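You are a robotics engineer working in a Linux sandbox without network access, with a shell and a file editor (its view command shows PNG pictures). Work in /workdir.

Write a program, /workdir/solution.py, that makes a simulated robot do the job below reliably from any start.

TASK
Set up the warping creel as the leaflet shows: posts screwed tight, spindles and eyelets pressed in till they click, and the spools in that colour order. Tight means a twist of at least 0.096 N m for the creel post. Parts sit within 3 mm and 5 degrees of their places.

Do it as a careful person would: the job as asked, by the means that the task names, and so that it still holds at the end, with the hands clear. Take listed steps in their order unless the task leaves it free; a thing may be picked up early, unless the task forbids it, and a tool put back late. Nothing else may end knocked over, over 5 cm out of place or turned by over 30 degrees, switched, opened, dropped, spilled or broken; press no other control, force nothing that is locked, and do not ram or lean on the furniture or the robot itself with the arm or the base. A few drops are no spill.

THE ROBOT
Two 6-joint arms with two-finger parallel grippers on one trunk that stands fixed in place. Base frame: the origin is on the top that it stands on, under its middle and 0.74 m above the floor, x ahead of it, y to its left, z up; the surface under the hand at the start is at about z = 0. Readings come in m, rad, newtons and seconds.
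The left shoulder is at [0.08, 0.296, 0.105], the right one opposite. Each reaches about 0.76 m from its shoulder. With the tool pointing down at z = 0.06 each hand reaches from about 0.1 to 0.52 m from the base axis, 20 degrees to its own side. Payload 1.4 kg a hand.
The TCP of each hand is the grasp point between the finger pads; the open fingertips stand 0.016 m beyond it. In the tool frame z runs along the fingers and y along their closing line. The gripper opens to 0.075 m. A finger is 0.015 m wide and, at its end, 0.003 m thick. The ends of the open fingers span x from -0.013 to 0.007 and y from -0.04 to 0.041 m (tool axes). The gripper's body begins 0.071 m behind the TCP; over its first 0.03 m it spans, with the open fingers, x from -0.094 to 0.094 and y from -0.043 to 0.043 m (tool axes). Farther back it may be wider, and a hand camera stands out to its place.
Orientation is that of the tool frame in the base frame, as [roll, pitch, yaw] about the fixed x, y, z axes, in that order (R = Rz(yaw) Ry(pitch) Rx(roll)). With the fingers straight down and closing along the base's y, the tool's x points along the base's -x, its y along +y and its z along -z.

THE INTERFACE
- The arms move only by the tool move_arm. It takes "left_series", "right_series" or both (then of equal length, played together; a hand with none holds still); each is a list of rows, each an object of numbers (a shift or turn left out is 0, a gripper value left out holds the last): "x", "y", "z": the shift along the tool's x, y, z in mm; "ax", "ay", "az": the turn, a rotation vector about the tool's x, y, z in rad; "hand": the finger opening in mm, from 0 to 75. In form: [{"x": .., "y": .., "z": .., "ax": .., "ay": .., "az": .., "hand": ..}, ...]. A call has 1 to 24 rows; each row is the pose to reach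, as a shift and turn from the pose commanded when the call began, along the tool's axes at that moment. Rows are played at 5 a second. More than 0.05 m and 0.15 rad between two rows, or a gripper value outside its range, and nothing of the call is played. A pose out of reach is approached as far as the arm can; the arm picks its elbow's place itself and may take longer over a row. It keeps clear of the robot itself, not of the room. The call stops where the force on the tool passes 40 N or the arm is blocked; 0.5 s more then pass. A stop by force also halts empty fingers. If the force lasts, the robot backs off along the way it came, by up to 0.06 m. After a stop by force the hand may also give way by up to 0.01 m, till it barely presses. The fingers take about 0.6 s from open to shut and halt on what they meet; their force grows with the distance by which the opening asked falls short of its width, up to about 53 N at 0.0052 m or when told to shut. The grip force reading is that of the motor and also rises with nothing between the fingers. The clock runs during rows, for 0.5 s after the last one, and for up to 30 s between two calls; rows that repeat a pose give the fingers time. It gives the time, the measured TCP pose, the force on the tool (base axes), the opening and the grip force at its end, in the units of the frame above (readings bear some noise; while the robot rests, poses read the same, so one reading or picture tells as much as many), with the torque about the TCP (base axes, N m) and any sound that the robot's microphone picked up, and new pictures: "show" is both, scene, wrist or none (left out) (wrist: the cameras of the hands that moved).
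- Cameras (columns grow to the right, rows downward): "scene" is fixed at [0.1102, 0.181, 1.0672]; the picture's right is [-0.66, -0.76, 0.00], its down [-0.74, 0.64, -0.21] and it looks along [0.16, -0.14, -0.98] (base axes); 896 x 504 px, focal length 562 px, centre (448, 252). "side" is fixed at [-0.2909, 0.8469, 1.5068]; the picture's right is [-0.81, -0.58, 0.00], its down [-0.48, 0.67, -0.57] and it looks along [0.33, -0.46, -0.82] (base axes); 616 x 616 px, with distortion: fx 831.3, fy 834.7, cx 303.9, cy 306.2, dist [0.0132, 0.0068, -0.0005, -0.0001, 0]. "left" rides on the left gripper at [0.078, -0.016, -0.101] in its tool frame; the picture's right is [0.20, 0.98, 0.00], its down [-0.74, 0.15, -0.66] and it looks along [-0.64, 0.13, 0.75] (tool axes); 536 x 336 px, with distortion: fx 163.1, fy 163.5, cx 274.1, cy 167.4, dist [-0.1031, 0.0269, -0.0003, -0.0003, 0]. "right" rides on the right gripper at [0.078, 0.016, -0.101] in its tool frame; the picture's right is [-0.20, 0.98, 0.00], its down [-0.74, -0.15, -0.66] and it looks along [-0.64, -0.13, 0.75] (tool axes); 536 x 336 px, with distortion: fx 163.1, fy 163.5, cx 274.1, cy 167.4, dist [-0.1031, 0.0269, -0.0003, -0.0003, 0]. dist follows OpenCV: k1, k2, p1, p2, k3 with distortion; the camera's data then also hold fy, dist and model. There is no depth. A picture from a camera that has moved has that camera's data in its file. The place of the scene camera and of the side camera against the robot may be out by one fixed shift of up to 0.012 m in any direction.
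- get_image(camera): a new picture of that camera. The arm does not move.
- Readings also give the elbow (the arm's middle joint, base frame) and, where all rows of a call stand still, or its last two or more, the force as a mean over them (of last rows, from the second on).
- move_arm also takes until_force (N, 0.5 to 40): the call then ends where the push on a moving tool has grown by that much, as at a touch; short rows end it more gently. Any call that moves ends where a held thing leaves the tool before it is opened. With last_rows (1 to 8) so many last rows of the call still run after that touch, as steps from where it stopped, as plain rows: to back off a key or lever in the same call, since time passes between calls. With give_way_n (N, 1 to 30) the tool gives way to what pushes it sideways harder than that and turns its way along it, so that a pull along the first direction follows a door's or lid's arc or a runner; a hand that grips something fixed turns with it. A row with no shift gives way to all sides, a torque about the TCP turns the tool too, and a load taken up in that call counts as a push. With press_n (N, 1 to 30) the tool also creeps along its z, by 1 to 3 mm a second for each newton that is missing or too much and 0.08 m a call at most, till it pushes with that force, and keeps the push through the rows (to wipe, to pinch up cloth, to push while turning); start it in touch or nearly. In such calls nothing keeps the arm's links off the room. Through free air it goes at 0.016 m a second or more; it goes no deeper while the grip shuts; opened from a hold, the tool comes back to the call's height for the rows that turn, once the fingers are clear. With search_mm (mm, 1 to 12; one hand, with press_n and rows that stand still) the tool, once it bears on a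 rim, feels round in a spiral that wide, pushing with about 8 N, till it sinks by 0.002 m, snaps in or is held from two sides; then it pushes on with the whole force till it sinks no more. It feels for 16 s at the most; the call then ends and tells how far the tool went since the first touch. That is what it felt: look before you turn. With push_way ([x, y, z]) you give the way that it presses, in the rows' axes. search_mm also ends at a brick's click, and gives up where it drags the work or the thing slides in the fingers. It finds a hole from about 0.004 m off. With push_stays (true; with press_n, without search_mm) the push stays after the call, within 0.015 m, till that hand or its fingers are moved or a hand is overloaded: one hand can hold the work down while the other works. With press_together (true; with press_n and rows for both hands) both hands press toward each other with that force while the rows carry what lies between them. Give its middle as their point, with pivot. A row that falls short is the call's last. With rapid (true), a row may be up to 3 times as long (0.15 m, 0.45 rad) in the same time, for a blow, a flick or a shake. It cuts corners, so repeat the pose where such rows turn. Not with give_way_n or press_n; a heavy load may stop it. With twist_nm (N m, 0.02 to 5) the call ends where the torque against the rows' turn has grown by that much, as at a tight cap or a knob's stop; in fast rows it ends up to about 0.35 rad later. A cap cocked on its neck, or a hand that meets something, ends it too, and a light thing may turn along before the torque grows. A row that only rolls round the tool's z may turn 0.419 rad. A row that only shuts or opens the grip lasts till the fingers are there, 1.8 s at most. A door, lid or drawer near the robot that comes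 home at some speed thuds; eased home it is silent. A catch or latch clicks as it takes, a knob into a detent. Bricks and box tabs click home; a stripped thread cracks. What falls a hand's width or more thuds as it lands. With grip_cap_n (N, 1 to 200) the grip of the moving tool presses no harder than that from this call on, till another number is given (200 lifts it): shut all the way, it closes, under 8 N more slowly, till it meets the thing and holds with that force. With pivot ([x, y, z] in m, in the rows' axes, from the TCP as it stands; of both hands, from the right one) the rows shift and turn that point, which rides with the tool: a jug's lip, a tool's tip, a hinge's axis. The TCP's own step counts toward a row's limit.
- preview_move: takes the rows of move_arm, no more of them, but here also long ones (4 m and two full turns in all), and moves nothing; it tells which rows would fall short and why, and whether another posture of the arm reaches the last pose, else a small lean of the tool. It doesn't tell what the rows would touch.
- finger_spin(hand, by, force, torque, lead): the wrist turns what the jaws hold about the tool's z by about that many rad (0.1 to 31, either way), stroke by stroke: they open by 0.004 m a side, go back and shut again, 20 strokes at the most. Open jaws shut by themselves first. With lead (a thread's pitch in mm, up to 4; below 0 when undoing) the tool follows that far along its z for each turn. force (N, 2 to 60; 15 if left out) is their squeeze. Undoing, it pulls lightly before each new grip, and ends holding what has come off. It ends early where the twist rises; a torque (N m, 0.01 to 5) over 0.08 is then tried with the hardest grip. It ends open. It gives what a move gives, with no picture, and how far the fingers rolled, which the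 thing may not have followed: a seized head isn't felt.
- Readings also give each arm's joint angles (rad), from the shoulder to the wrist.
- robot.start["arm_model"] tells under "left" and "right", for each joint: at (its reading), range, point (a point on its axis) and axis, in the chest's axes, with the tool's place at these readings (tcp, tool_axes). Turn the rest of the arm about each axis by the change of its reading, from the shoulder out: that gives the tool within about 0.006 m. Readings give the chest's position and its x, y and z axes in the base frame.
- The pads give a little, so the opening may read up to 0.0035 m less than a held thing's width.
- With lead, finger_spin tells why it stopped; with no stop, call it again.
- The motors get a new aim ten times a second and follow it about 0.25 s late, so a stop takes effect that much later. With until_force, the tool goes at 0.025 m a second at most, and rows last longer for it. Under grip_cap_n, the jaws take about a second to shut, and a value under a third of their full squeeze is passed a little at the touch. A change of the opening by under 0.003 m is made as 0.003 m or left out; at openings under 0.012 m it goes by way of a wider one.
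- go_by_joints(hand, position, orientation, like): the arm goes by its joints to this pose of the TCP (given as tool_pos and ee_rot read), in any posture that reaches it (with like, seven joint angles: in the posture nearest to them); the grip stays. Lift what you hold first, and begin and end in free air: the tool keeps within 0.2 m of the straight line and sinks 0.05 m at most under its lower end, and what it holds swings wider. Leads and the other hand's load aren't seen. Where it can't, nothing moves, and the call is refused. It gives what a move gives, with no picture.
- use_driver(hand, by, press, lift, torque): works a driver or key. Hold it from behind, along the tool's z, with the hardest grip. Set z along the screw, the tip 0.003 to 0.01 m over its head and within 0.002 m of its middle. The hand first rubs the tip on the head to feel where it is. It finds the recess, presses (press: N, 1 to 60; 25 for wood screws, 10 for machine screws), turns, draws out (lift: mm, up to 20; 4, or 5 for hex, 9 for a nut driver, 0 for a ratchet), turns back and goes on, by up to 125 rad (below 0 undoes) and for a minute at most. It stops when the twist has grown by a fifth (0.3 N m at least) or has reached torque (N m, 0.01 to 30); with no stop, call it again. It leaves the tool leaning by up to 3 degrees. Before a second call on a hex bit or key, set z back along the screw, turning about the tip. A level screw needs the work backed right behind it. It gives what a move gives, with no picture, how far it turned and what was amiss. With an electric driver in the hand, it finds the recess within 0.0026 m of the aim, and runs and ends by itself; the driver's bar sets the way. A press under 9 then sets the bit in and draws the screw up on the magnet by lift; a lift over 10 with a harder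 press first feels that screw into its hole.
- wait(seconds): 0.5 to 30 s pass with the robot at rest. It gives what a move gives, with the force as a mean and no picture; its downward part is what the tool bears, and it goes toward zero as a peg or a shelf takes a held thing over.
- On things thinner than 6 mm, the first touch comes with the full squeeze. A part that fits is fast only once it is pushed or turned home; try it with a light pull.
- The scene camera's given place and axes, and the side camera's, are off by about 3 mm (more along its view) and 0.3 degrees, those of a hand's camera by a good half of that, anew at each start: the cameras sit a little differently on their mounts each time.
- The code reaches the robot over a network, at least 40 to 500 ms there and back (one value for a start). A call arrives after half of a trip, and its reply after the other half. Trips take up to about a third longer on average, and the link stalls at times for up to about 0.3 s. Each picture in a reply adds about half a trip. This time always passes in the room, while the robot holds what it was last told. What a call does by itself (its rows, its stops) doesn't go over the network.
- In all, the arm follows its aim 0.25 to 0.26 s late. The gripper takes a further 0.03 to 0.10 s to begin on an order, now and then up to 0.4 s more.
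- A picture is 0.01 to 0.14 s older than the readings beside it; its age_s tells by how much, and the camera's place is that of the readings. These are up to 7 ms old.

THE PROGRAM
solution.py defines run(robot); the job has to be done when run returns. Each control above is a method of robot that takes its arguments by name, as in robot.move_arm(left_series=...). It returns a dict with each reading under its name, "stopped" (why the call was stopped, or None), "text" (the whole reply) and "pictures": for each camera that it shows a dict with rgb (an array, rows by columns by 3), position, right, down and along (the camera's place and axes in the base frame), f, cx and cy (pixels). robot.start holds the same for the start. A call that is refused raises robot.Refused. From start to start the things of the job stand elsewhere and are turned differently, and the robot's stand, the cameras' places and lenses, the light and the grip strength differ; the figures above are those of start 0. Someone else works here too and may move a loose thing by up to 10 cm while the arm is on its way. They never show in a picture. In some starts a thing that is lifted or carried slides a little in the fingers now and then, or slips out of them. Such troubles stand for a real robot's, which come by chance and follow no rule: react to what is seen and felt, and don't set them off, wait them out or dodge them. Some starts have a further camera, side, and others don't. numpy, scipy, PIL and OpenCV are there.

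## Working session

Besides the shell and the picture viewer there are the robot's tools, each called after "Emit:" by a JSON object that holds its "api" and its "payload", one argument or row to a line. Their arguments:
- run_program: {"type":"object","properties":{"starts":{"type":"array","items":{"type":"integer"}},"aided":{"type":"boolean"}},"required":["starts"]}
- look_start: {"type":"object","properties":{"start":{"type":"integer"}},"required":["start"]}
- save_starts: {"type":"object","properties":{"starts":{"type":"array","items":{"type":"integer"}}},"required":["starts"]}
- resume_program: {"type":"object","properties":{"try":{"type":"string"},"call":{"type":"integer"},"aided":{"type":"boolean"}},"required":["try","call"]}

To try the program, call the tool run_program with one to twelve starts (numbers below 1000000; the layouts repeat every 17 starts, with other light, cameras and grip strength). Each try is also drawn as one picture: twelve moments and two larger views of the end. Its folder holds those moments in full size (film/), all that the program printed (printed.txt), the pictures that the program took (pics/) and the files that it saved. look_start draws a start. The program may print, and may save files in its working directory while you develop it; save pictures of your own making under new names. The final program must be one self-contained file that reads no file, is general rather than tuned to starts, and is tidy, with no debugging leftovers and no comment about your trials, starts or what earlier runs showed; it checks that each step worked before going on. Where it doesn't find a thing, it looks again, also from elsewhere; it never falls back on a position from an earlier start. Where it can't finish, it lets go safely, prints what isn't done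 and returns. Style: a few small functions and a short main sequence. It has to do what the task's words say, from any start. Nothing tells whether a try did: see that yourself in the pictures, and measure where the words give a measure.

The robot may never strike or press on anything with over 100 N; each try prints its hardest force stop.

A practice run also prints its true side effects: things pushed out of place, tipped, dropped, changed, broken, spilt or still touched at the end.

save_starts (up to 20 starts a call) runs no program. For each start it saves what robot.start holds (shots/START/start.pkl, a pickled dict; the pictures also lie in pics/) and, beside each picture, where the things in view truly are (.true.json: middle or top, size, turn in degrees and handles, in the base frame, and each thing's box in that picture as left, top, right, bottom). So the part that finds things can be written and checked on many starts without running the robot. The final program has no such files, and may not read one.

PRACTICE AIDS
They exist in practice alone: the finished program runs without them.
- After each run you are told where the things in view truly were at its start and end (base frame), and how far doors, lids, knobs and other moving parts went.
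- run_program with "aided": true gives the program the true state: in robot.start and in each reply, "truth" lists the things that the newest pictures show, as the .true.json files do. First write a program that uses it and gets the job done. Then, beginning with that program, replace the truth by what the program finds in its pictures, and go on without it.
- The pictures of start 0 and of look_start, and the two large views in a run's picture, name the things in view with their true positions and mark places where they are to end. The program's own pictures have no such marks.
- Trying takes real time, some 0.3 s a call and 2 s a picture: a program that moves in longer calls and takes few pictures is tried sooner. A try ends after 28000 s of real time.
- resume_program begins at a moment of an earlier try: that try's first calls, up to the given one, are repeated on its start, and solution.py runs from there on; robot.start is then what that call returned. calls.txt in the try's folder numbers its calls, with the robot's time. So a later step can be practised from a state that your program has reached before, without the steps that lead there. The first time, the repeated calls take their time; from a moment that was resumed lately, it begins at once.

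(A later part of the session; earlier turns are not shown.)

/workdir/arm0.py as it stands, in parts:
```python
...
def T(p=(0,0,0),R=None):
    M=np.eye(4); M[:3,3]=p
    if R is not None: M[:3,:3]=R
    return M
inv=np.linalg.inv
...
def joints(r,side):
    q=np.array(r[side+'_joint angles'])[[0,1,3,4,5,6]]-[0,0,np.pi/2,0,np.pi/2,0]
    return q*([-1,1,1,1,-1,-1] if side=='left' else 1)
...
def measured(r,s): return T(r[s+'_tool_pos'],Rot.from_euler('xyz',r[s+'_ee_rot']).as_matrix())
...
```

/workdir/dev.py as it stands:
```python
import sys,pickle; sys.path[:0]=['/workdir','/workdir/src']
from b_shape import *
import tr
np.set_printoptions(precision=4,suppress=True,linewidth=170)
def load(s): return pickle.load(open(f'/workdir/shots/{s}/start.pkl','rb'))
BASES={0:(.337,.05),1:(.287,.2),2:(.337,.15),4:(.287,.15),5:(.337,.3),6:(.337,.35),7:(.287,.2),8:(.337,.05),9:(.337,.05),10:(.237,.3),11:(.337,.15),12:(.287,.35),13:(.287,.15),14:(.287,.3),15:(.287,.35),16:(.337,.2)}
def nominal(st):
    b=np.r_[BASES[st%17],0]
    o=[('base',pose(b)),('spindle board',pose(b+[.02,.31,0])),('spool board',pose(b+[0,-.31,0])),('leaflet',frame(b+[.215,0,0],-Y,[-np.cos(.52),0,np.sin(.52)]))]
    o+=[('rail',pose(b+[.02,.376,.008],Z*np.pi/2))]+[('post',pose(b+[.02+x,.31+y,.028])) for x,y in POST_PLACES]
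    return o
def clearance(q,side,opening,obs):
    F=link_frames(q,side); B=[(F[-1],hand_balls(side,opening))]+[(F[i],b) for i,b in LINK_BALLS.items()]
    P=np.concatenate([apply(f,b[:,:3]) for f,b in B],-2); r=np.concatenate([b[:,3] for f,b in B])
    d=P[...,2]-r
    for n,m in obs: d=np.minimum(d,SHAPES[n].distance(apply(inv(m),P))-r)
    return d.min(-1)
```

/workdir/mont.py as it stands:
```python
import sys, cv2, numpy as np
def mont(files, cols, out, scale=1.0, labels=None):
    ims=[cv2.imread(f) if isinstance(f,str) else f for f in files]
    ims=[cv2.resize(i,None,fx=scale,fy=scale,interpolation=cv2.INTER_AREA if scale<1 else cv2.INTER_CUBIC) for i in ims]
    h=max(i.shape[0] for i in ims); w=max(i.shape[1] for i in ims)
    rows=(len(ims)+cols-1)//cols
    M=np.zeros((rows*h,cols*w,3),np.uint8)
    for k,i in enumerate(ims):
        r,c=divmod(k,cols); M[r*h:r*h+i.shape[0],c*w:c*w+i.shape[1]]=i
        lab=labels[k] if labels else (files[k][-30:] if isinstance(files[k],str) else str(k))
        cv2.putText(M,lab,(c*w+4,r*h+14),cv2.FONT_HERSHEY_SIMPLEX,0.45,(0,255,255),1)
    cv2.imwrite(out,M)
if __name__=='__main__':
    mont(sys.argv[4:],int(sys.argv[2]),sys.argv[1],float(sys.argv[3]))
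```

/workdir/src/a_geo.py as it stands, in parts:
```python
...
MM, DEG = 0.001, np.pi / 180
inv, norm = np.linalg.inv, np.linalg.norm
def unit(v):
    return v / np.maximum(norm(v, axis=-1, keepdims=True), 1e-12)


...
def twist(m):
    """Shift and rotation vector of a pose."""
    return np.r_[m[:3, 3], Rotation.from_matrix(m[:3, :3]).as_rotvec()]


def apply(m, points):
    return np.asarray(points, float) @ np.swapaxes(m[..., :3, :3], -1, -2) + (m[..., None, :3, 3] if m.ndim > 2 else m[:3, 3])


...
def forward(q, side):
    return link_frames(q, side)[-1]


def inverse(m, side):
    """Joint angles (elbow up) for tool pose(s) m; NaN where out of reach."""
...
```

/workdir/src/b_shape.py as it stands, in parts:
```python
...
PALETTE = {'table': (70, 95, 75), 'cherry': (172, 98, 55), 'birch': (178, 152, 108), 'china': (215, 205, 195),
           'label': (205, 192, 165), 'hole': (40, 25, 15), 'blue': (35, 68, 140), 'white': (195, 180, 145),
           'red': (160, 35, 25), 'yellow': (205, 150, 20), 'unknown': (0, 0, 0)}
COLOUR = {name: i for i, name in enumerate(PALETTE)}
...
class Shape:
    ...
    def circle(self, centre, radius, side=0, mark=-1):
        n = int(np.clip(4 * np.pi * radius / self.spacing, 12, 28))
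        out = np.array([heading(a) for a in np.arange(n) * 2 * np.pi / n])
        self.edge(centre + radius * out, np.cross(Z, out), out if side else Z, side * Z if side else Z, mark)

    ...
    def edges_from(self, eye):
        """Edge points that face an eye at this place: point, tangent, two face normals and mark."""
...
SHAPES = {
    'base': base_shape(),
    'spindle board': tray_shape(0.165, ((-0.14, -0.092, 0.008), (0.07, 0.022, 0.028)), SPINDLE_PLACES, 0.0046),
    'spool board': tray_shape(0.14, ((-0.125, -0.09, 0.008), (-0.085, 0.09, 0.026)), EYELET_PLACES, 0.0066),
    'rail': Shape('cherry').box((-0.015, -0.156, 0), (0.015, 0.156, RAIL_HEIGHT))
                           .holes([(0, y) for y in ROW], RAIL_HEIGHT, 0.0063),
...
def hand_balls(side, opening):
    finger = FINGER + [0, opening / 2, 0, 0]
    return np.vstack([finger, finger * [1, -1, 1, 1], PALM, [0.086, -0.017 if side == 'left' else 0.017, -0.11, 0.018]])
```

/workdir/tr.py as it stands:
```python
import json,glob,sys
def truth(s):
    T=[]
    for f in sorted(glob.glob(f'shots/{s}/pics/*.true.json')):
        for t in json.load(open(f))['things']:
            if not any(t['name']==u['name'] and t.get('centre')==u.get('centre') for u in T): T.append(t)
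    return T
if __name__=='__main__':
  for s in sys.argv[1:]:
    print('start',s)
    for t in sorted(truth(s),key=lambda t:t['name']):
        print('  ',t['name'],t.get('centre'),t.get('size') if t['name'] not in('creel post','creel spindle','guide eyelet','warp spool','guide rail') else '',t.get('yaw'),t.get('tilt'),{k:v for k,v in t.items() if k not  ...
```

```bash
cd /workdir; cat runs/004_start6/printed.txt | head; head -4 runs/004_start13/printed.txt; python3 - <<'E'
from dev import *
from arm0 import joints,measured
for st in (6,13):
  L=pickle.load(open(f'runs/004_start{st}/log.pkl','rb'))
  for i,e in enumerate(L[:44 if st==13 else 30]):
    q=joints(e['r'],'left'); qc=inverse(e['cmd'],'left')
    if st==6 or i>34: print(i,q,np.round((q-qc)/DEG,2),np.round((measured(e['r'],'left')-e['cmd'])[:3,3]*1000,1),e['r']['left_wrist_force'], np.round(twist(inv(forward(q,'left'))@measured(e['r'],'left'))*1000,1) if i<3 else '')
E
```

```text
   >> 42  ["left hand out of reach, approached as far as the arm can: row 17 (row 17: the arm would meet the robot's body; short by 0.01 m and 0.14 rad)"]
   >> 43  ["left hand out of reach, approached as far as the arm can: row 1 (row 1: the arm would meet the robot's body; short by 0.015 m and 0.122 rad)"]
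   >> 44  ['left hand out of reach, approached as far as the arm can: row 6 (row 6: joint 4 at its end (1 is at the shoulder); short by 0.012 m and 0.14 rad)']
   >> 45  ['left hand out of reach, approached as far as the arm can: row 22 (row 22: joint 6 at its end (1 is at the shoulder); short by 0.01 m and 0.157 rad)']
0 [-0.01    0.204  -0.3368  1.293   0.0088 -0.009 ] [-0.06  0.63  0.34  0.63 -0.   -0.  ] [-2.4 -0.6 -6.2] [0.2, 0.2, -2.0] [ 0.2 -0.3 -0.1  0.4  0.5  1.3]
1 [-0.009  -0.051  -0.3578  1.293   0.0108 -0.007 ] [ 0.    0.34 -0.86  0.63  0.11  0.11] [-0.1 -0.4  0.9] [1.6, -1.9, 3.2] [ 0.4 -0.2  0.7  1.5  2.5  0.5]
2 [ 0.553  -0.007   0.4782  1.15    0.7728  0.719 ] [-0.34 -0.44 -0.54  0.53 -0.8  -0.63] [-0.4  0.1  3.1] [0.8, -0.5, 2.0] [-0.1 -0.2 -0.2 -0.7 -1.3  1.7]
3 [ 0.237   0.009   0.1452  1.171  -0.0802 -1.881 ] [ 0.41 -0.47  0.8  -0.39  0.52  0.49] [-2.4 -0.  -0.9] [-3.5, 0.0, -2.1] 
4 [ 0.152   0.112   0.1672  1.447   0.0978 -0.749 ] [ 0.36 -0.19 -0.64 -0.26 -0.39 -0.26] [3.4 2.9 1.9] [0.6, 1.4, 0.9] 
5 [-0.393  -0.466   0.8272  1.227  -0.4902  1.841 ] [ 0.23  0.56 -0.42  0.3   0.58 -0.39] [-0.3 -0.3 -0.8] [2.3, -0.3, 1.4] 
6 [-0.393  -0.466   0.8272  1.227  -0.4902  1.841 ] [ 0.23  0.56 -0.42  0.3   0.58 -0.39] [-0.3 -0.3 -0.9] [2.2, -0.9, 1.6] 
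7 [ 0.747  -0.264   0.5812  1.302   0.7508  0.457 ] [-0.17 -0.09  0.45  0.13 -0.52  0.81] [-2.6 -0.6 -2.7] [-1.3, -1.7, -1.6] 
8 [ 0.84   -0.178   0.4502  0.923   0.5328  1.881 ] [-0.33 -0.38  0.63  0.34  0.54 -0.41] [-0.8 -5.7 -2.4] [-0.8, -2.4, -1.7] 
9 [ 0.834  -0.169   0.4452  0.913   0.5268  1.878 ] [-0.01 -0.36  0.72  0.25  0.45  0.13] [-2.  -4.  -2.7] [-1.9, -1.8, -2.4] 
10 [ 0.84   -0.157   0.4362  0.913   0.5268  1.883 ] [-0.26 -0.41  0.85  0.02  0.22 -0.21] [-1.2 -4.5 -2.8] [-0.8, -3.9, -0.8] 
11 [ 0.84   -0.157   0.4192  0.92    0.5268  1.883 ] [-0.26 -0.39  0.77 -0.49  0.22 -0.21] [ 0.6 -2.7 -1.2] [-1.1, -2.9, -1.6] 
12 [-0.169   0.176   0.0312  1.222  -0.2352 -0.792 ] [ 0.36 -0.64  0.72 -0.71  0.68  0.42] [-0.6  0.6 -0.2] [-1.8, 2.1, -1.5] 
13 [ 0.162   0.173  -0.1328  1.356   0.2598 -0.499 ] [-0.32  0.35  1.03 -0.72 -0.6  -0.34] [-0. -0. -7.] [0.0, -0.5, -2.3] 
14 [ 0.075  -0.082   0.2212  1.311   0.0018  1.756 ] [ 0.16  0.57 -0.43  0.31  0.4  -0.62] [ 0.2 -0.2 -1.3] [3.0, 0.8, 1.4] 
15 [ 0.127  -0.031   0.3922  0.918   0.0738 -0.421 ] [-0.24 -0.18 -0.8   0.63 -0.47  0.65] [0.9 0.6 4.5] [0.2, 0.3, 1.0] 
16 [ 0.246   0.384  -0.1238  1.391   0.2718 -1.646 ] [-0.27 -0.53  0.5  -0.33 -0.58  0.26] [-1.3 -0.4  0. ] [-3.7, -1.4, -1.4] 
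17 [-0.178   0.094  -0.0908  1.424  -0.1522 -1.634 ] [ 0.31  0.54 -0.28 -0.27  0.49 -0.39] [ 3.2 -0.1 -1.2] [2.4, 0.4, 1.7] 
18 [-0.176   0.094  -0.0928  1.422  -0.1522 -1.63  ] [ 0.28 -0.33  0.56 -0.45  0.47 -0.3 ] [-0.1 -0.2 -0.8] [-3.2, 1.2, -3.3] 
19 [-0.171   0.094  -0.0928  1.422  -0.1522 -1.614 ] [-0.18 -0.14  0.35 -0.31  0.37 -0.14] [-0.2 -2.2 -0.5] [-2.0, -0.9, -1.8] 
20 [-0.171   0.094  -0.1068  1.436  -0.1522 -1.614 ] [-0.18 -0.37  0.74 -0.47  0.37 -0.14] [-1.2 -1.9 -1.2] [-3.0, 0.5, -2.7] 
21 [ 0.845  -0.209   0.1802  1.215   0.5658  1.85  ] [-0.31  0.77 -0.68  0.76 -0.59 -0.37] [-0.1 -0.  -1.3] [2.4, 2.1, 2.4] 
22 [ 0.393  -0.628   0.3962  1.304   0.3678 -1.124 ] [ 0.21  0.49 -0.64 -0.25  0.37  0.31] [2.5 0.6 3.3] [-0.8, 2.3, 2.2] 
23 [ 0.04   -0.508   0.8482  0.658   0.1188 -0.901 ] [ 0.31 -0.71 -0.36  0.73  0.42 -0.48] [-0.5 -0.   4.3] [-0.4, 1.9, 1.9] 
24 [-0.311  -0.024   0.2162  1.396  -0.5342  1.121 ] [ 0.21 -0.34  0.73 -0.46  0.62 -0.29] [-2.1  0.2 -2.8] [-2.1, 3.2, -2.8] 
25 [ 0.576  -0.047   0.3612  1.101   0.0768 -0.206 ] [-0.13  0.61 -0.45  0.38 -0.23  0.65] [-0.2  0.7 -0.8] [2.9, 1.6, 0.9] 
26 [ 0.133   0.326  -0.2848  1.426  -0.1112  0.333 ] [ 0.18 -0.7   0.86 -0.74  0.45 -0.54] [-0.6 -0.6 -0.2] [-4.6, -0.3, -2.8] 
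27 [ 0.133   0.344  -0.3088  1.435  -0.1112  0.333 ] [ 0.26 -0.67  0.84 -0.59  0.45 -0.46] [-0.9 -0.2 -0.2] [-5.7, 0.4, -2.7] 
28 [ 0.138   0.346  -0.3158  1.436  -0.1112  0.344 ] [-0.08 -0.66  0.59 -0.5   0.4  -0.45] [-0.5 -2.1  0.9] [-4.3, -0.8, -2.2] 
29 [ 0.138   0.349  -0.3348  1.454  -0.1112  0.344 ] [-0.08 -0.71  0.74 -0.48  0.4  -0.45] [-0.7 -2.   0.7] [-4.3, -1.3, -2.3] 
35 [-0.976  -0.456   0.6872  1.262  -0.6392  1.639 ] [-0.11  0.27 -0.64  0.67  0.52 -0.16] [-0.6 -0.5  0.5] [1.3, -1.4, 2.3] 
36 [-0.958  -0.457   0.6912  1.237  -0.6402  1.66  ] [-0.24 -0.07 -0.28  0.27  0.36 -0.41] [-0.8 -1.1  0.8] [-2.1, -0.9, 1.7] 
37 [-0.944  -0.463   0.6962  1.236  -0.6402  1.677 ] [-0.27  0.57 -0.54  0.39  0.27 -0.46] [-0.1 -1.9  0.3] [-0.4, -2.0, 1.7] 
38 [-0.944  -0.463   0.6942  1.239  -0.6402  1.677 ] [-0.27  0.55  0.27 -0.34  0.27 -0.46] [-0.4 -1.6 -3.5] [-0.1, -1.5, -0.9] 
39 [-0.846   0.178   0.0022  1.381   0.0018 -1.468 ] [-0.1  -0.65  0.68 -0.35 -0.25  0.7 ] [-1.1  1.7  0.3] [-1.9, 0.6, -1.0] 
40 [-0.84    0.237  -0.0608  1.395   0.0528 -1.738 ] [-0.21 -0.43  0.4  -0.23 -0.44  0.35] [-0.3  0.7  0.8] [-3.2, 2.3, -2.9] 
41 [-1.33   -0.227   0.7192  1.159  -0.7012 -0.281 ] [  5.87   5.88  -9.56   3.35   9.16 -17.38] [-11.2 -22.1  -4.6] [0.7, -3.2, 1.1] 
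42 [-1.328  -0.229   0.7222  1.157  -0.7012 -0.274 ] [-74.31  13.1   -2.59  -5.37 -55.19 -66.72] [   1.1 -103.5   13.9] [-0.6, -2.8, 1.0] 
43 [-1.342   0.169   0.4762  1.52   -0.7352 -0.117 ] [-14.02  14.78   1.47   4.28   6.89 -86.81] [-91.9  -7.5 -69. ] [0.6, 3.4, -0.2] 
```

```bash
cd /workdir/src; cat > c_track.py <<'E'
from b_shape import *

# ---------------------------------------------------------------- the model of the work place


def spread(*values):
    """Standard deviations of a pose: three in mm, three in degrees."""
    return np.array(values) * np.repeat([MM, DEG], 3)


class Node:
    """A pose, given against a parent, whose uncertainty the world keeps."""

    def __init__(self, world, local, sigma, parent=None, kind=None):
        self.world, self.local, self.parent, self.kind = world, local, parent, kind
        self.shape = SHAPES.get(kind)
        self.slots = world.enrol(self, sigma)

    @property
    def pose(self):
        return self.local if self.parent is None else self.parent.pose @ self.local

    def shift(self, step):
        self.local = self.local @ pose(step[:3], step[3:])

    def sensitivity(self):
        """Twist of the node, in its own axes, for each of its unknowns."""
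        return np.eye(6)

    def lineage(self):
        return [self] + (self.parent.lineage() if self.parent else [])

    def place(self, where, sigma, parent=None):
        """Start anew at this pose in the world, now riding on parent."""
        self.parent, self.local = parent, where if parent is None else inv(parent.pose) @ where
        self.world.forget(self, 0, sigma)


class World:
    """All nodes, with one covariance of their errors: a Kalman filter that is fed with edges from pictures."""

    def __init__(self):
        self.nodes, self.cov = [], np.zeros((0, 0))

    @property
    def things(self):
        return [node for node in self.nodes if node.shape]

    def enrol(self, node, sigma):
        start, n = len(self.cov), len(sigma)
        self.nodes.append(node)
        self.cov = np.pad(self.cov, (0, n))
        self.cov[start:, start:] = np.diag(np.square(sigma))
        return np.arange(start, start + n)

    def forget(self, node, keep, sigma):
        """Scale what is known of a node's error by keep and add fresh doubt."""
        self.cov[node.slots] *= keep
        self.cov[:, node.slots] *= keep
        self.cov[node.slots, node.slots] += np.square(sigma)

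    def jacobian(self, node, points, directions):
        """How far points fixed to a node move along the directions, for each unknown."""
        rows = np.zeros((len(points), len(self.cov)))
        for link in node.lineage():
            m = link.pose
            moment = np.cross(points - m[:3, 3], directions)
            rows[:, link.slots] = np.hstack([directions @ m[:3, :3], moment @ m[:3, :3]]) @ link.sensitivity()
        return rows

    def shift(self, step):
        for node in self.nodes:
            node.shift(step[node.slots])

    def cast(self, eye, rays, skin=0.0):
        """Distance and colour of the first thing that each ray meets."""
        with np.errstate(divide='ignore'):
            depth = np.where(rays[:, 2] < 0, -(eye[2] + skin) / rays[:, 2], np.inf)
        colour = np.where(depth < 0.9, COLOUR['table'], COLOUR['unknown'])
        for thing in self.things:
            m = thing.pose
            entry = thing.shape.entry((eye - m[:3, 3]) @ m[:3, :3], rays @ m[:3, :3], skin)
            colour, depth = np.where(entry < depth, thing.shape.colour, colour), np.minimum(entry, depth)
        return depth, colour


class View:
    """One picture, taken by the camera at a node."""

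    def __init__(self, picture, camera, mask=None):
        self.rgb, self.camera = picture['rgb'], camera
        self.log = np.log(self.rgb.astype(np.float32) + 12)
        self.focal = np.array([picture['f'], picture.get('fy', picture['f'])])
        self.centre = np.array([picture['cx'], picture['cy']]) - 0.5
        self.dist = np.array(picture.get('dist', np.zeros(5)), float)
        self.mask = np.zeros(self.rgb.shape[:2], np.uint8) if mask is None else mask
        self.pose = camera.pose

    def project(self, points):
        local = (points - self.pose[:3, 3]) @ self.pose[:3, :3]
        depth = np.maximum(local[..., 2], 0.25 * norm(local, axis=-1) + 1e-9)
        x, y = local[..., 0] / depth, local[..., 1] / depth
        k1, k2, p1, p2, k3 = self.dist
        r = x * x + y * y
        gain = 1 + r * (k1 + r * (k2 + r * k3))
        pixels = np.stack([x * gain + 2 * p1 * x * y + p2 * (r + 2 * x * x),
                           y * gain + p1 * (r + 2 * y * y) + 2 * p2 * x * y], -1) * self.focal + self.centre
        return np.where((local[..., 2] < depth)[..., None], -1e4, pixels)

    def rays(self, pixels):
        flat = ((pixels - self.centre) / self.focal).reshape(-1, 1, 2)
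        flat = cv2.undistortPointsIter(flat, np.eye(3), self.dist, None, None, (cv2.TERM_CRITERIA_COUNT, 25, 0))
        return unit(np.c_[flat[:, 0], np.ones(len(flat))]) @ self.pose[:3, :3].T

    def sample(self, image, pixels, mode=cv2.INTER_LINEAR):
        maps = pixels.astype(np.float32).reshape(len(pixels), -1, 2)
        out = cv2.remap(image, maps[..., 0], maps[..., 1], mode, borderMode=cv2.BORDER_REPLICATE)
        return out.reshape(pixels.shape[:-1] + image.shape[2:])

    def shows(self, pixels, border=3):
        size = np.array(self.rgb.shape[1::-1])
        inside = ((pixels >= border) & (pixels < size - border)).all(-1)
        column, row = np.moveaxis(np.clip(np.rint(pixels), 0, size - 1).astype(int), -1, 0)
        return inside & (self.mask[row, column] == 0)


def chroma(log):
    """The part of a log colour that shade doesn't change."""
    return log - log.mean(-1, keepdims=True)


TINTS = chroma(np.log(np.array(list(PALETTE.values())) + 12.0))


class Edges:
    """The edge points of some things that a view should show, and the edges that it does show near them."""

    def __init__(self, world, view, things):
        self.world, self.view, self.things = world, view, things
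        eye, rows, owner = view.pose[:3, 3], [], []
        for i, thing in enumerate(things):
            m = thing.pose
            local = thing.shape.edges_from(apply(inv(m), eye))
            rows.append(np.c_[local[:, :3], apply(m, local[:, :3]), local[:, 3:6] @ m[:3, :3].T, local[:, 12]])
            owner += [i] * len(local)
        rows, owner = np.vstack(rows), np.array(owner)
        pixels = view.project(rows[:, 3:6])
        along = view.project(rows[:, 3:6] + MM * rows[:, 6:9]) - pixels
        keep = view.shows(pixels) & (norm(along, axis=1) > 0.08) & (norm(along, axis=1) < 9)
        sight = rows[keep, 3:6] - eye
        keep[keep] = world.cast(eye, unit(sight), 0.4 * MM)[0] > norm(sight, axis=1) - 0.2 * MM
        self.local, self.owner, self.pixels = rows[keep, :3], owner[keep], pixels[keep]
        self.normal = unit(along[keep]) @ [[0, 1], [-1, 0]]
        self.mark = rows[keep, 9].astype(int)
        self.outward = np.sign(((view.project(rows[keep, 3:6] + MM * np.cross(rows[keep, 6:9], Z)) - self.pixels)
                                * self.normal).sum(1))
        spacing = np.array([thing.shape.spacing for thing in things])[self.owner]
        self.share = np.clip(norm(along[keep], axis=1) * spacing / MM / 6, 0.15, 1)

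    def points(self):
        out = np.zeros_like(self.local)
        for i, thing in enumerate(self.things):
            out[self.owner == i] = apply(thing.pose, self.local[self.owner == i])
        return out

    def offsets(self, points):
        """How far across its edge each point now lies from where the search began, in pixels."""
        return ((self.view.project(points) - self.pixels) * self.normal).sum(1)

    def jacobian(self, points):
        slope = np.stack([self.offsets(points + 1e-5 * axis) for axis in (X, Y, Z)], 1)
        slope = (slope - self.offsets(points)[:, None]) / 1e-5
        rows = -self.world.jacobian(self.view.camera, points, slope)
        for i, thing in enumerate(self.things):
            mine = self.owner == i
            rows[mine] += self.world.jacobian(thing, points[mine], slope[mine])
        return rows

    def search(self, reach, count=5):
        """Keep the best few edges within reach of each point, rated by strength and by the colours on their sides."""
        view, steps = self.view, np.arange(-reach - 2.5, reach + 2.6, 0.5)
        line = self.pixels[:, None] + steps[:, None] * self.normal[:, None]
        along = (self.normal @ [[0, 1], [-1, 0]])[:, None]
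        profile = sum(view.sample(view.log, line + k * along) for k in (-0.8, 0, 0.8)) / 3
        value = np.exp(profile)
        strength = norm((value[:, 6:-4] - value[:, 4:-6]), axis=2)
        change = (profile[:, 8:-2] + profile[:, 10:] - profile[:, 2:-8] - profile[:, :-10]) / 2
        contrast = norm(profile[:, 7:-3] - profile[:, 3:-7], axis=2)
        rating = contrast ** 2 / (contrast ** 2 + 0.13 ** 2) * self.colour_match(change) * view.shows(line[:, 5:-5], 1)
        before, peak, after = strength[:, :-2], strength[:, 1:-1], strength[:, 2:]
        rating = np.where((peak > before) & (peak >= after), rating[:, 1:-1], 0)
        place = steps[6:-6] + 0.25 * (after - before) / np.maximum(2 * peak - before - after, 1e-6)
        best = np.argsort(-rating, 1)[:, :count]
        self.found, self.rating = np.take_along_axis(place, best, 1), np.take_along_axis(rating, best, 1)

    def colour_match(self, change):
        eye = self.view.pose[:3, 3]
        sides = [self.world.cast(eye, self.view.rays(self.pixels + k * self.normal))[1] for k in (-1.2, 1.2)]
        for side, sign in zip(sides, (-1, 1)):
            inner = (self.mark >= 0) & (self.outward == -sign)
            side[inner] = self.mark[inner]
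        wanted = TINTS[sides[1]] - TINTS[sides[0]]
        miss = norm(chroma(change) - wanted[:, None], axis=2) / (0.13 + 0.45 * norm(wanted, axis=1))[:, None]
        match = np.exp(-0.5 * miss ** 2)
        match[(sides[0] == COLOUR['unknown']) | (sides[1] == COLOUR['unknown'])] = 0.6
        hole = self.mark == COLOUR['hole']
        match[hole] = np.clip(change[hole].mean(2) * self.outward[hole, None] / 0.3, 0, 1)
        self.share = self.share * np.where((sides[0] == sides[1]) & ~hole, 0.5, 1)
        return match

    def match(self, offsets, width):
        """For each point the miss to its likeliest edge, and how far that edge is to be trusted."""
        miss = self.found - offsets[:, None]
        trust = self.rating / (1 + (miss / np.reshape(width, (-1, 1))) ** 2) ** 2
        best = trust.argmax(1)[:, None]
        return np.take_along_axis(miss, best, 1)[:, 0], np.take_along_axis(trust, best, 1)[:, 0]
E
cat > /workdir/vis.py <<'E'
from dev import *
from c_track import *
from mont import mont
def campose(p): 
    m=np.eye(4); m[:3,:3]=Rotation.from_matrix(np.array([p['right'],p['down'],p['along']],float).T).as_matrix(); m[:3,3]=p['position']; return m
def overlay(view,world,k=2,things=None,crop=None,res=True):
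    im=cv2.resize(view.rgb,None,fx=k,fy=k,interpolation=cv2.INTER_CUBIC)
    e=Edges(world,view,things or [t for t in world.things if len(t.shape.edges)])
    if len(e.pixels):
      e.search(3); m,t=e.match(np.zeros(len(e.pixels)),1.0)
      for p,n,mm,tt in zip(e.pixels,e.normal,m,t):
        c=tuple(np.round(((p+.5)*k-.5)*16).astype(int)); cv2.circle(im,c,int(12 if k<4 else 20),(0,255,255) if tt>0.25 else (255,0,255),-1,cv2.LINE_AA,4)
    cs,_=cv2.findContours(cv2.resize(view.mask,None,fx=k,fy=k,interpolation=0),cv2.RETR_LIST,cv2.CHAIN_APPROX_NONE); cv2.drawContours(im,cs,-1,(255,255,0),1)
    if crop is not None: im=im[int(crop[1]*k):int(crop[3]*k),int(crop[0]*k):int(crop[2]*k)]
    return im[...,::-1].copy()
E
cat > /workdir/study.py <<'E'
from vis import *
from arm0 import measured
import time
def hullmask(view,tool,opening):
    m=np.zeros(view.rgb.shape[:2],np.uint8)
    B=hand_balls('left',opening)[:-6]; P=apply(tool,B[:,:3]); px=view.project(P); d=norm(P-view.pose[:3,3],axis=1)
    for p,r in zip(px,B[:,3]/d*170+2.5):
        if abs(p).max()<2000: cv2.circle(m,tuple(np.rint(p).astype(int)),int(r+.5),1,-1)
    return m
def fit(world,view,things,widths):
    x=np.zeros(len(world.cov)); P=world.cov
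    for w in widths:
        view.pose=view.camera.pose
        e=Edges(world,view,things); e.search(int(2.5*w+1))
        for it in range(4):
            view.pose=view.camera.pose; pts=e.points(); m,t=e.match(e.offsets(pts),w); J=e.jacobian(pts); W=t*e.share/max(w*.6,.5)**2
            H=J.T@(J*W[:,None]); post=np.linalg.solve(np.eye(len(P))+P@H,P); new=post@(J.T@(W*m)+H@x); world.shift(new-x); x=new
    view.pose=view.camera.pose
    m,t=e.match(e.offsets(e.points()),1.)
    return post,t.mean(),np.sqrt((t*m*m).sum()/t.sum())
if __name__=='__main__':
  for st,n in((6,99),(13,41)):
    L=pickle.load(open(f'runs/004_start{st}/log.pkl','rb'))[:n]; out=[]; ims=[]
    for i,e in enumerate(L):
        if 'left' not in e['r']['pictures']: continue
        p=e['r']['pictures']['left']; tool=measured(e['r'],'left'); w=World()
        th=[Node(w,m,spread(0,0,0,0,0,0) if k!='spool board' else spread(9,9,0,0,0,4),kind=k) for k,m in nominal(st)]
        hand=Node(w,tool,spread(6,6,6,4,4,4)); cam=Node(w,inv(tool)@campose(p),spread(0,0,0,0,0,0),hand)
        v=View(p,cam); v.mask=hullmask(v,tool,0.075); t0=time.time()
        fit_t=[t for t in th if t.kind in('base','spindle board','rail','post')]
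        post,s,rms=fit(w,v,fit_t,(10,6,3,1.5,1,.7))
        d=twist(inv(tool)@hand.pose); sd=np.sqrt(np.diag(post))[hand.slots]
        out.append((i,inverse(tool,'left'),inverse(e['cmd'],'left'),d,post[np.ix_(hand.slots,hand.slots)],s))
        if i<24: print(st,i,np.round(d/spread(*[1]*6),1),np.round(sd/spread(*[1]*6),2),round(s,2),round(rms,2),round(time.time()-t0,2))
        ims.append(overlay(v,w,1.6))
    pickle.dump(out,open(f'v/study{st}.pkl','wb')); mont(ims[:6],2,f'v/s{st}.png')
E
cd /workdir; python3 study.py
```

```text
6 2 [-4.4 -4.7  3.3  2.4  0.7 -3.6] [0.1  0.2  0.23 0.07 0.06 0.05] 0.52 0.3 0.09
6 3 [ 0.2  1.9  4.4 -3.3  0.4 -1.8] [0.23 0.26 0.2  0.08 0.07 0.04] 0.59 0.26 0.14
6 4 [-0.5 -2.3 -2.8 -0.9  2.9 -2.2] [0.28 0.44 0.47 0.22 0.18 0.09] 0.58 0.29 0.08
6 6 [ 1.2 -3.   9.   2.1 -2.1 -0.8] [0.32 0.22 0.22 0.1  0.13 0.07] 0.71 0.27 0.06
6 7 [ -6.2  -4.9 -12.1   2.7   4.2  -3.8] [0.4  0.77 0.56 0.15 0.1  0.14] 0.29 0.5 0.1
6 8 [-7.1 -4.2  9.9  2.6 -1.9 -3.4] [0.13 0.19 0.19 0.08 0.07 0.03] 0.56 0.33 0.1
6 9 [-5.5 -4.3  9.6  2.4 -1.9 -3.6] [0.12 0.19 0.19 0.08 0.07 0.03] 0.55 0.35 0.1
6 10 [-7.2 -3.8  9.6  2.7 -1.9 -3.4] [0.12 0.19 0.18 0.08 0.07 0.03] 0.54 0.35 0.1
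6 11 [-7.  -3.9  9.3  2.7 -1.8 -3.4] [0.12 0.2  0.16 0.08 0.07 0.03] 0.55 0.34 0.1
6 12 [-0.4  4.4  2.5 -0.9  3.  -1.3] [0.21 0.18 0.25 0.07 0.12 0.05] 0.55 0.28 0.13
6 13 [ 1.6 -0.2  1.4 -0.2  3.1 -2.6] [0.24 0.14 0.3  0.05 0.07 0.03] 0.62 0.26 0.14
6 14 [ 0.  -1.7  5.3  3.1 -1.9 -2.1] [0.39 1.17 0.3  0.53 0.15 0.08] 0.69 0.3 0.06
6 15 [ 2.6 -0.7  3.4 -0.1  3.2 -2. ] [0.1  0.1  0.16 0.03 0.06 0.02] 0.54 0.32 0.13
6 16 [ 2.5 -2.1 -0.8 -2.5  1.3 -2.3] [0.23 0.27 0.53 0.11 0.13 0.06] 0.62 0.28 0.09
6 17 [-3.5  1.7  3.  -3.1  1.2 -1.6] [0.24 0.48 0.57 0.17 0.08 0.06] 0.57 0.27 0.15
6 18 [-3.3  1.9  2.5 -3.   1.2 -1.6] [0.24 0.48 0.58 0.17 0.08 0.06] 0.57 0.28 0.15
6 19 [-1.4  2.   2.3 -3.   1.3 -1.3] [0.24 0.48 0.57 0.16 0.08 0.06] 0.56 0.29 0.14
6 20 [-1.5  1.6  2.5 -3.1  1.3 -1.3] [0.25 0.5  0.58 0.17 0.08 0.06] 0.54 0.29 0.15
6 21 [-6.1 -5.   8.8  1.9 -2.  -3.2] [0.25 0.32 0.19 0.09 0.1  0.05] 0.57 0.35 0.1
6 22 [ 1.8  0.6  5.1 -1.9  2.1 -3.1] [0.39 0.65 0.69 0.15 0.11 0.07] 0.55 0.27 0.16
6 23 [ 1.5  4.1  3.7 -1.5  2.9 -2.3] [0.16 0.17 0.3  0.09 0.1  0.04] 0.46 0.34 0.1
13 2 [-7.6  2.8 16.   3.7  3.8  4.3] [0.51 0.92 0.53 0.32 0.18 0.13] 0.25 0.36 0.09
13 3 [-13.1   2.5  11.4   3.8   5.2   1.4] [2.64 1.76 1.53 0.43 0.56 0.25] 0.41 0.29 0.06
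13 4 [-4.4 14.7 13.  -4.2  3.2 -0.3] [0.23 0.31 0.27 0.07 0.06 0.08] 0.45 0.37 0.12
13 5 [-4.6  0.5  2.   2.3  5.2 -2.6] [0.54 0.25 0.71 0.27 0.21 0.14] 0.34 0.38 0.07
13 6 [-5.1 -1.8  6.  -3.7  2.7 -2. ] [0.21 0.17 0.27 0.06 0.06 0.04] 0.54 0.35 0.12
13 7 [-6.5  0.5  1.6 -3.5  3.  -0.9] [0.24 0.2  0.22 0.05 0.09 0.04] 0.51 0.32 0.12
13 8 [-6.4  0.2  1.9 -3.6  3.  -0.9] [0.24 0.2  0.23 0.05 0.09 0.04] 0.52 0.33 0.12
13 9 [-4.9 -0.5  2.3 -3.6  3.1 -0.6] [0.24 0.2  0.23 0.05 0.09 0.04] 0.51 0.34 0.11
13 10 [-4.9 -0.6  2.1 -3.6  3.1 -0.6] [0.24 0.2  0.23 0.05 0.09 0.04] 0.52 0.33 0.11
13 11 [ 4.5 -9.8 14.1  4.5  2.6  0.5] [0.13 0.23 0.28 0.1  0.09 0.03] 0.43 0.42 0.09
13 12 [-8.4  7.4  9.2 -4.9  2.2 -0.1] [0.25 0.15 0.3  0.05 0.08 0.03] 0.48 0.35 0.13
13 13 [-5.1 -0.1 24.8  6.2  0.7  1.6] [3.47 3.48 1.03 1.15 0.8  0.41] 0.37 0.2 0.05
13 14 [13.7  0.1  6.   4.9  3.3  1.3] [0.4  1.12 0.32 0.5  0.16 0.08] 0.67 0.29 0.05
13 15 [-7.1  8.7 10.7 -4.8  2.4  1.4] [0.1  0.1  0.12 0.03 0.06 0.02] 0.44 0.38 0.13
13 16 [-6.1 -2.9 21.   6.7 -1.7  0. ] [1.08 2.13 0.78 0.67 0.36 0.24] 0.24 0.38 0.06
13 17 [-1.7 -5.  16.2  6.1 -3.2  0.1] [1.42 2.76 1.29 0.86 0.49 0.33] 0.21 0.34 0.07
13 18 [-1.7 -4.4  6.8  5.9 -4.5 -0.3] [1.5  2.82 1.53 0.83 0.48 0.35] 0.21 0.32 0.06
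13 19 [-5.4 -5.8  9.6  5.7 -2.8 -0.1] [1.27 2.49 1.03 0.75 0.44 0.3 ] 0.2 0.3 0.06
13 20 [ 2.4 -4.1  7.7  5.1  2.6 -0. ] [0.12 0.28 0.26 0.08 0.06 0.06] 0.57 0.32 0.09
13 21 [ 6.9 -9.   3.9 -3.2  0.2  2.1] [0.42 0.73 0.45 0.24 0.17 0.08] 0.14 0.49 0.1
13 22 [-0.7 -4.   6.4 -3.4  3.1 -1.6] [0.17 0.13 0.2  0.05 0.06 0.04] 0.52 0.36 0.12
```

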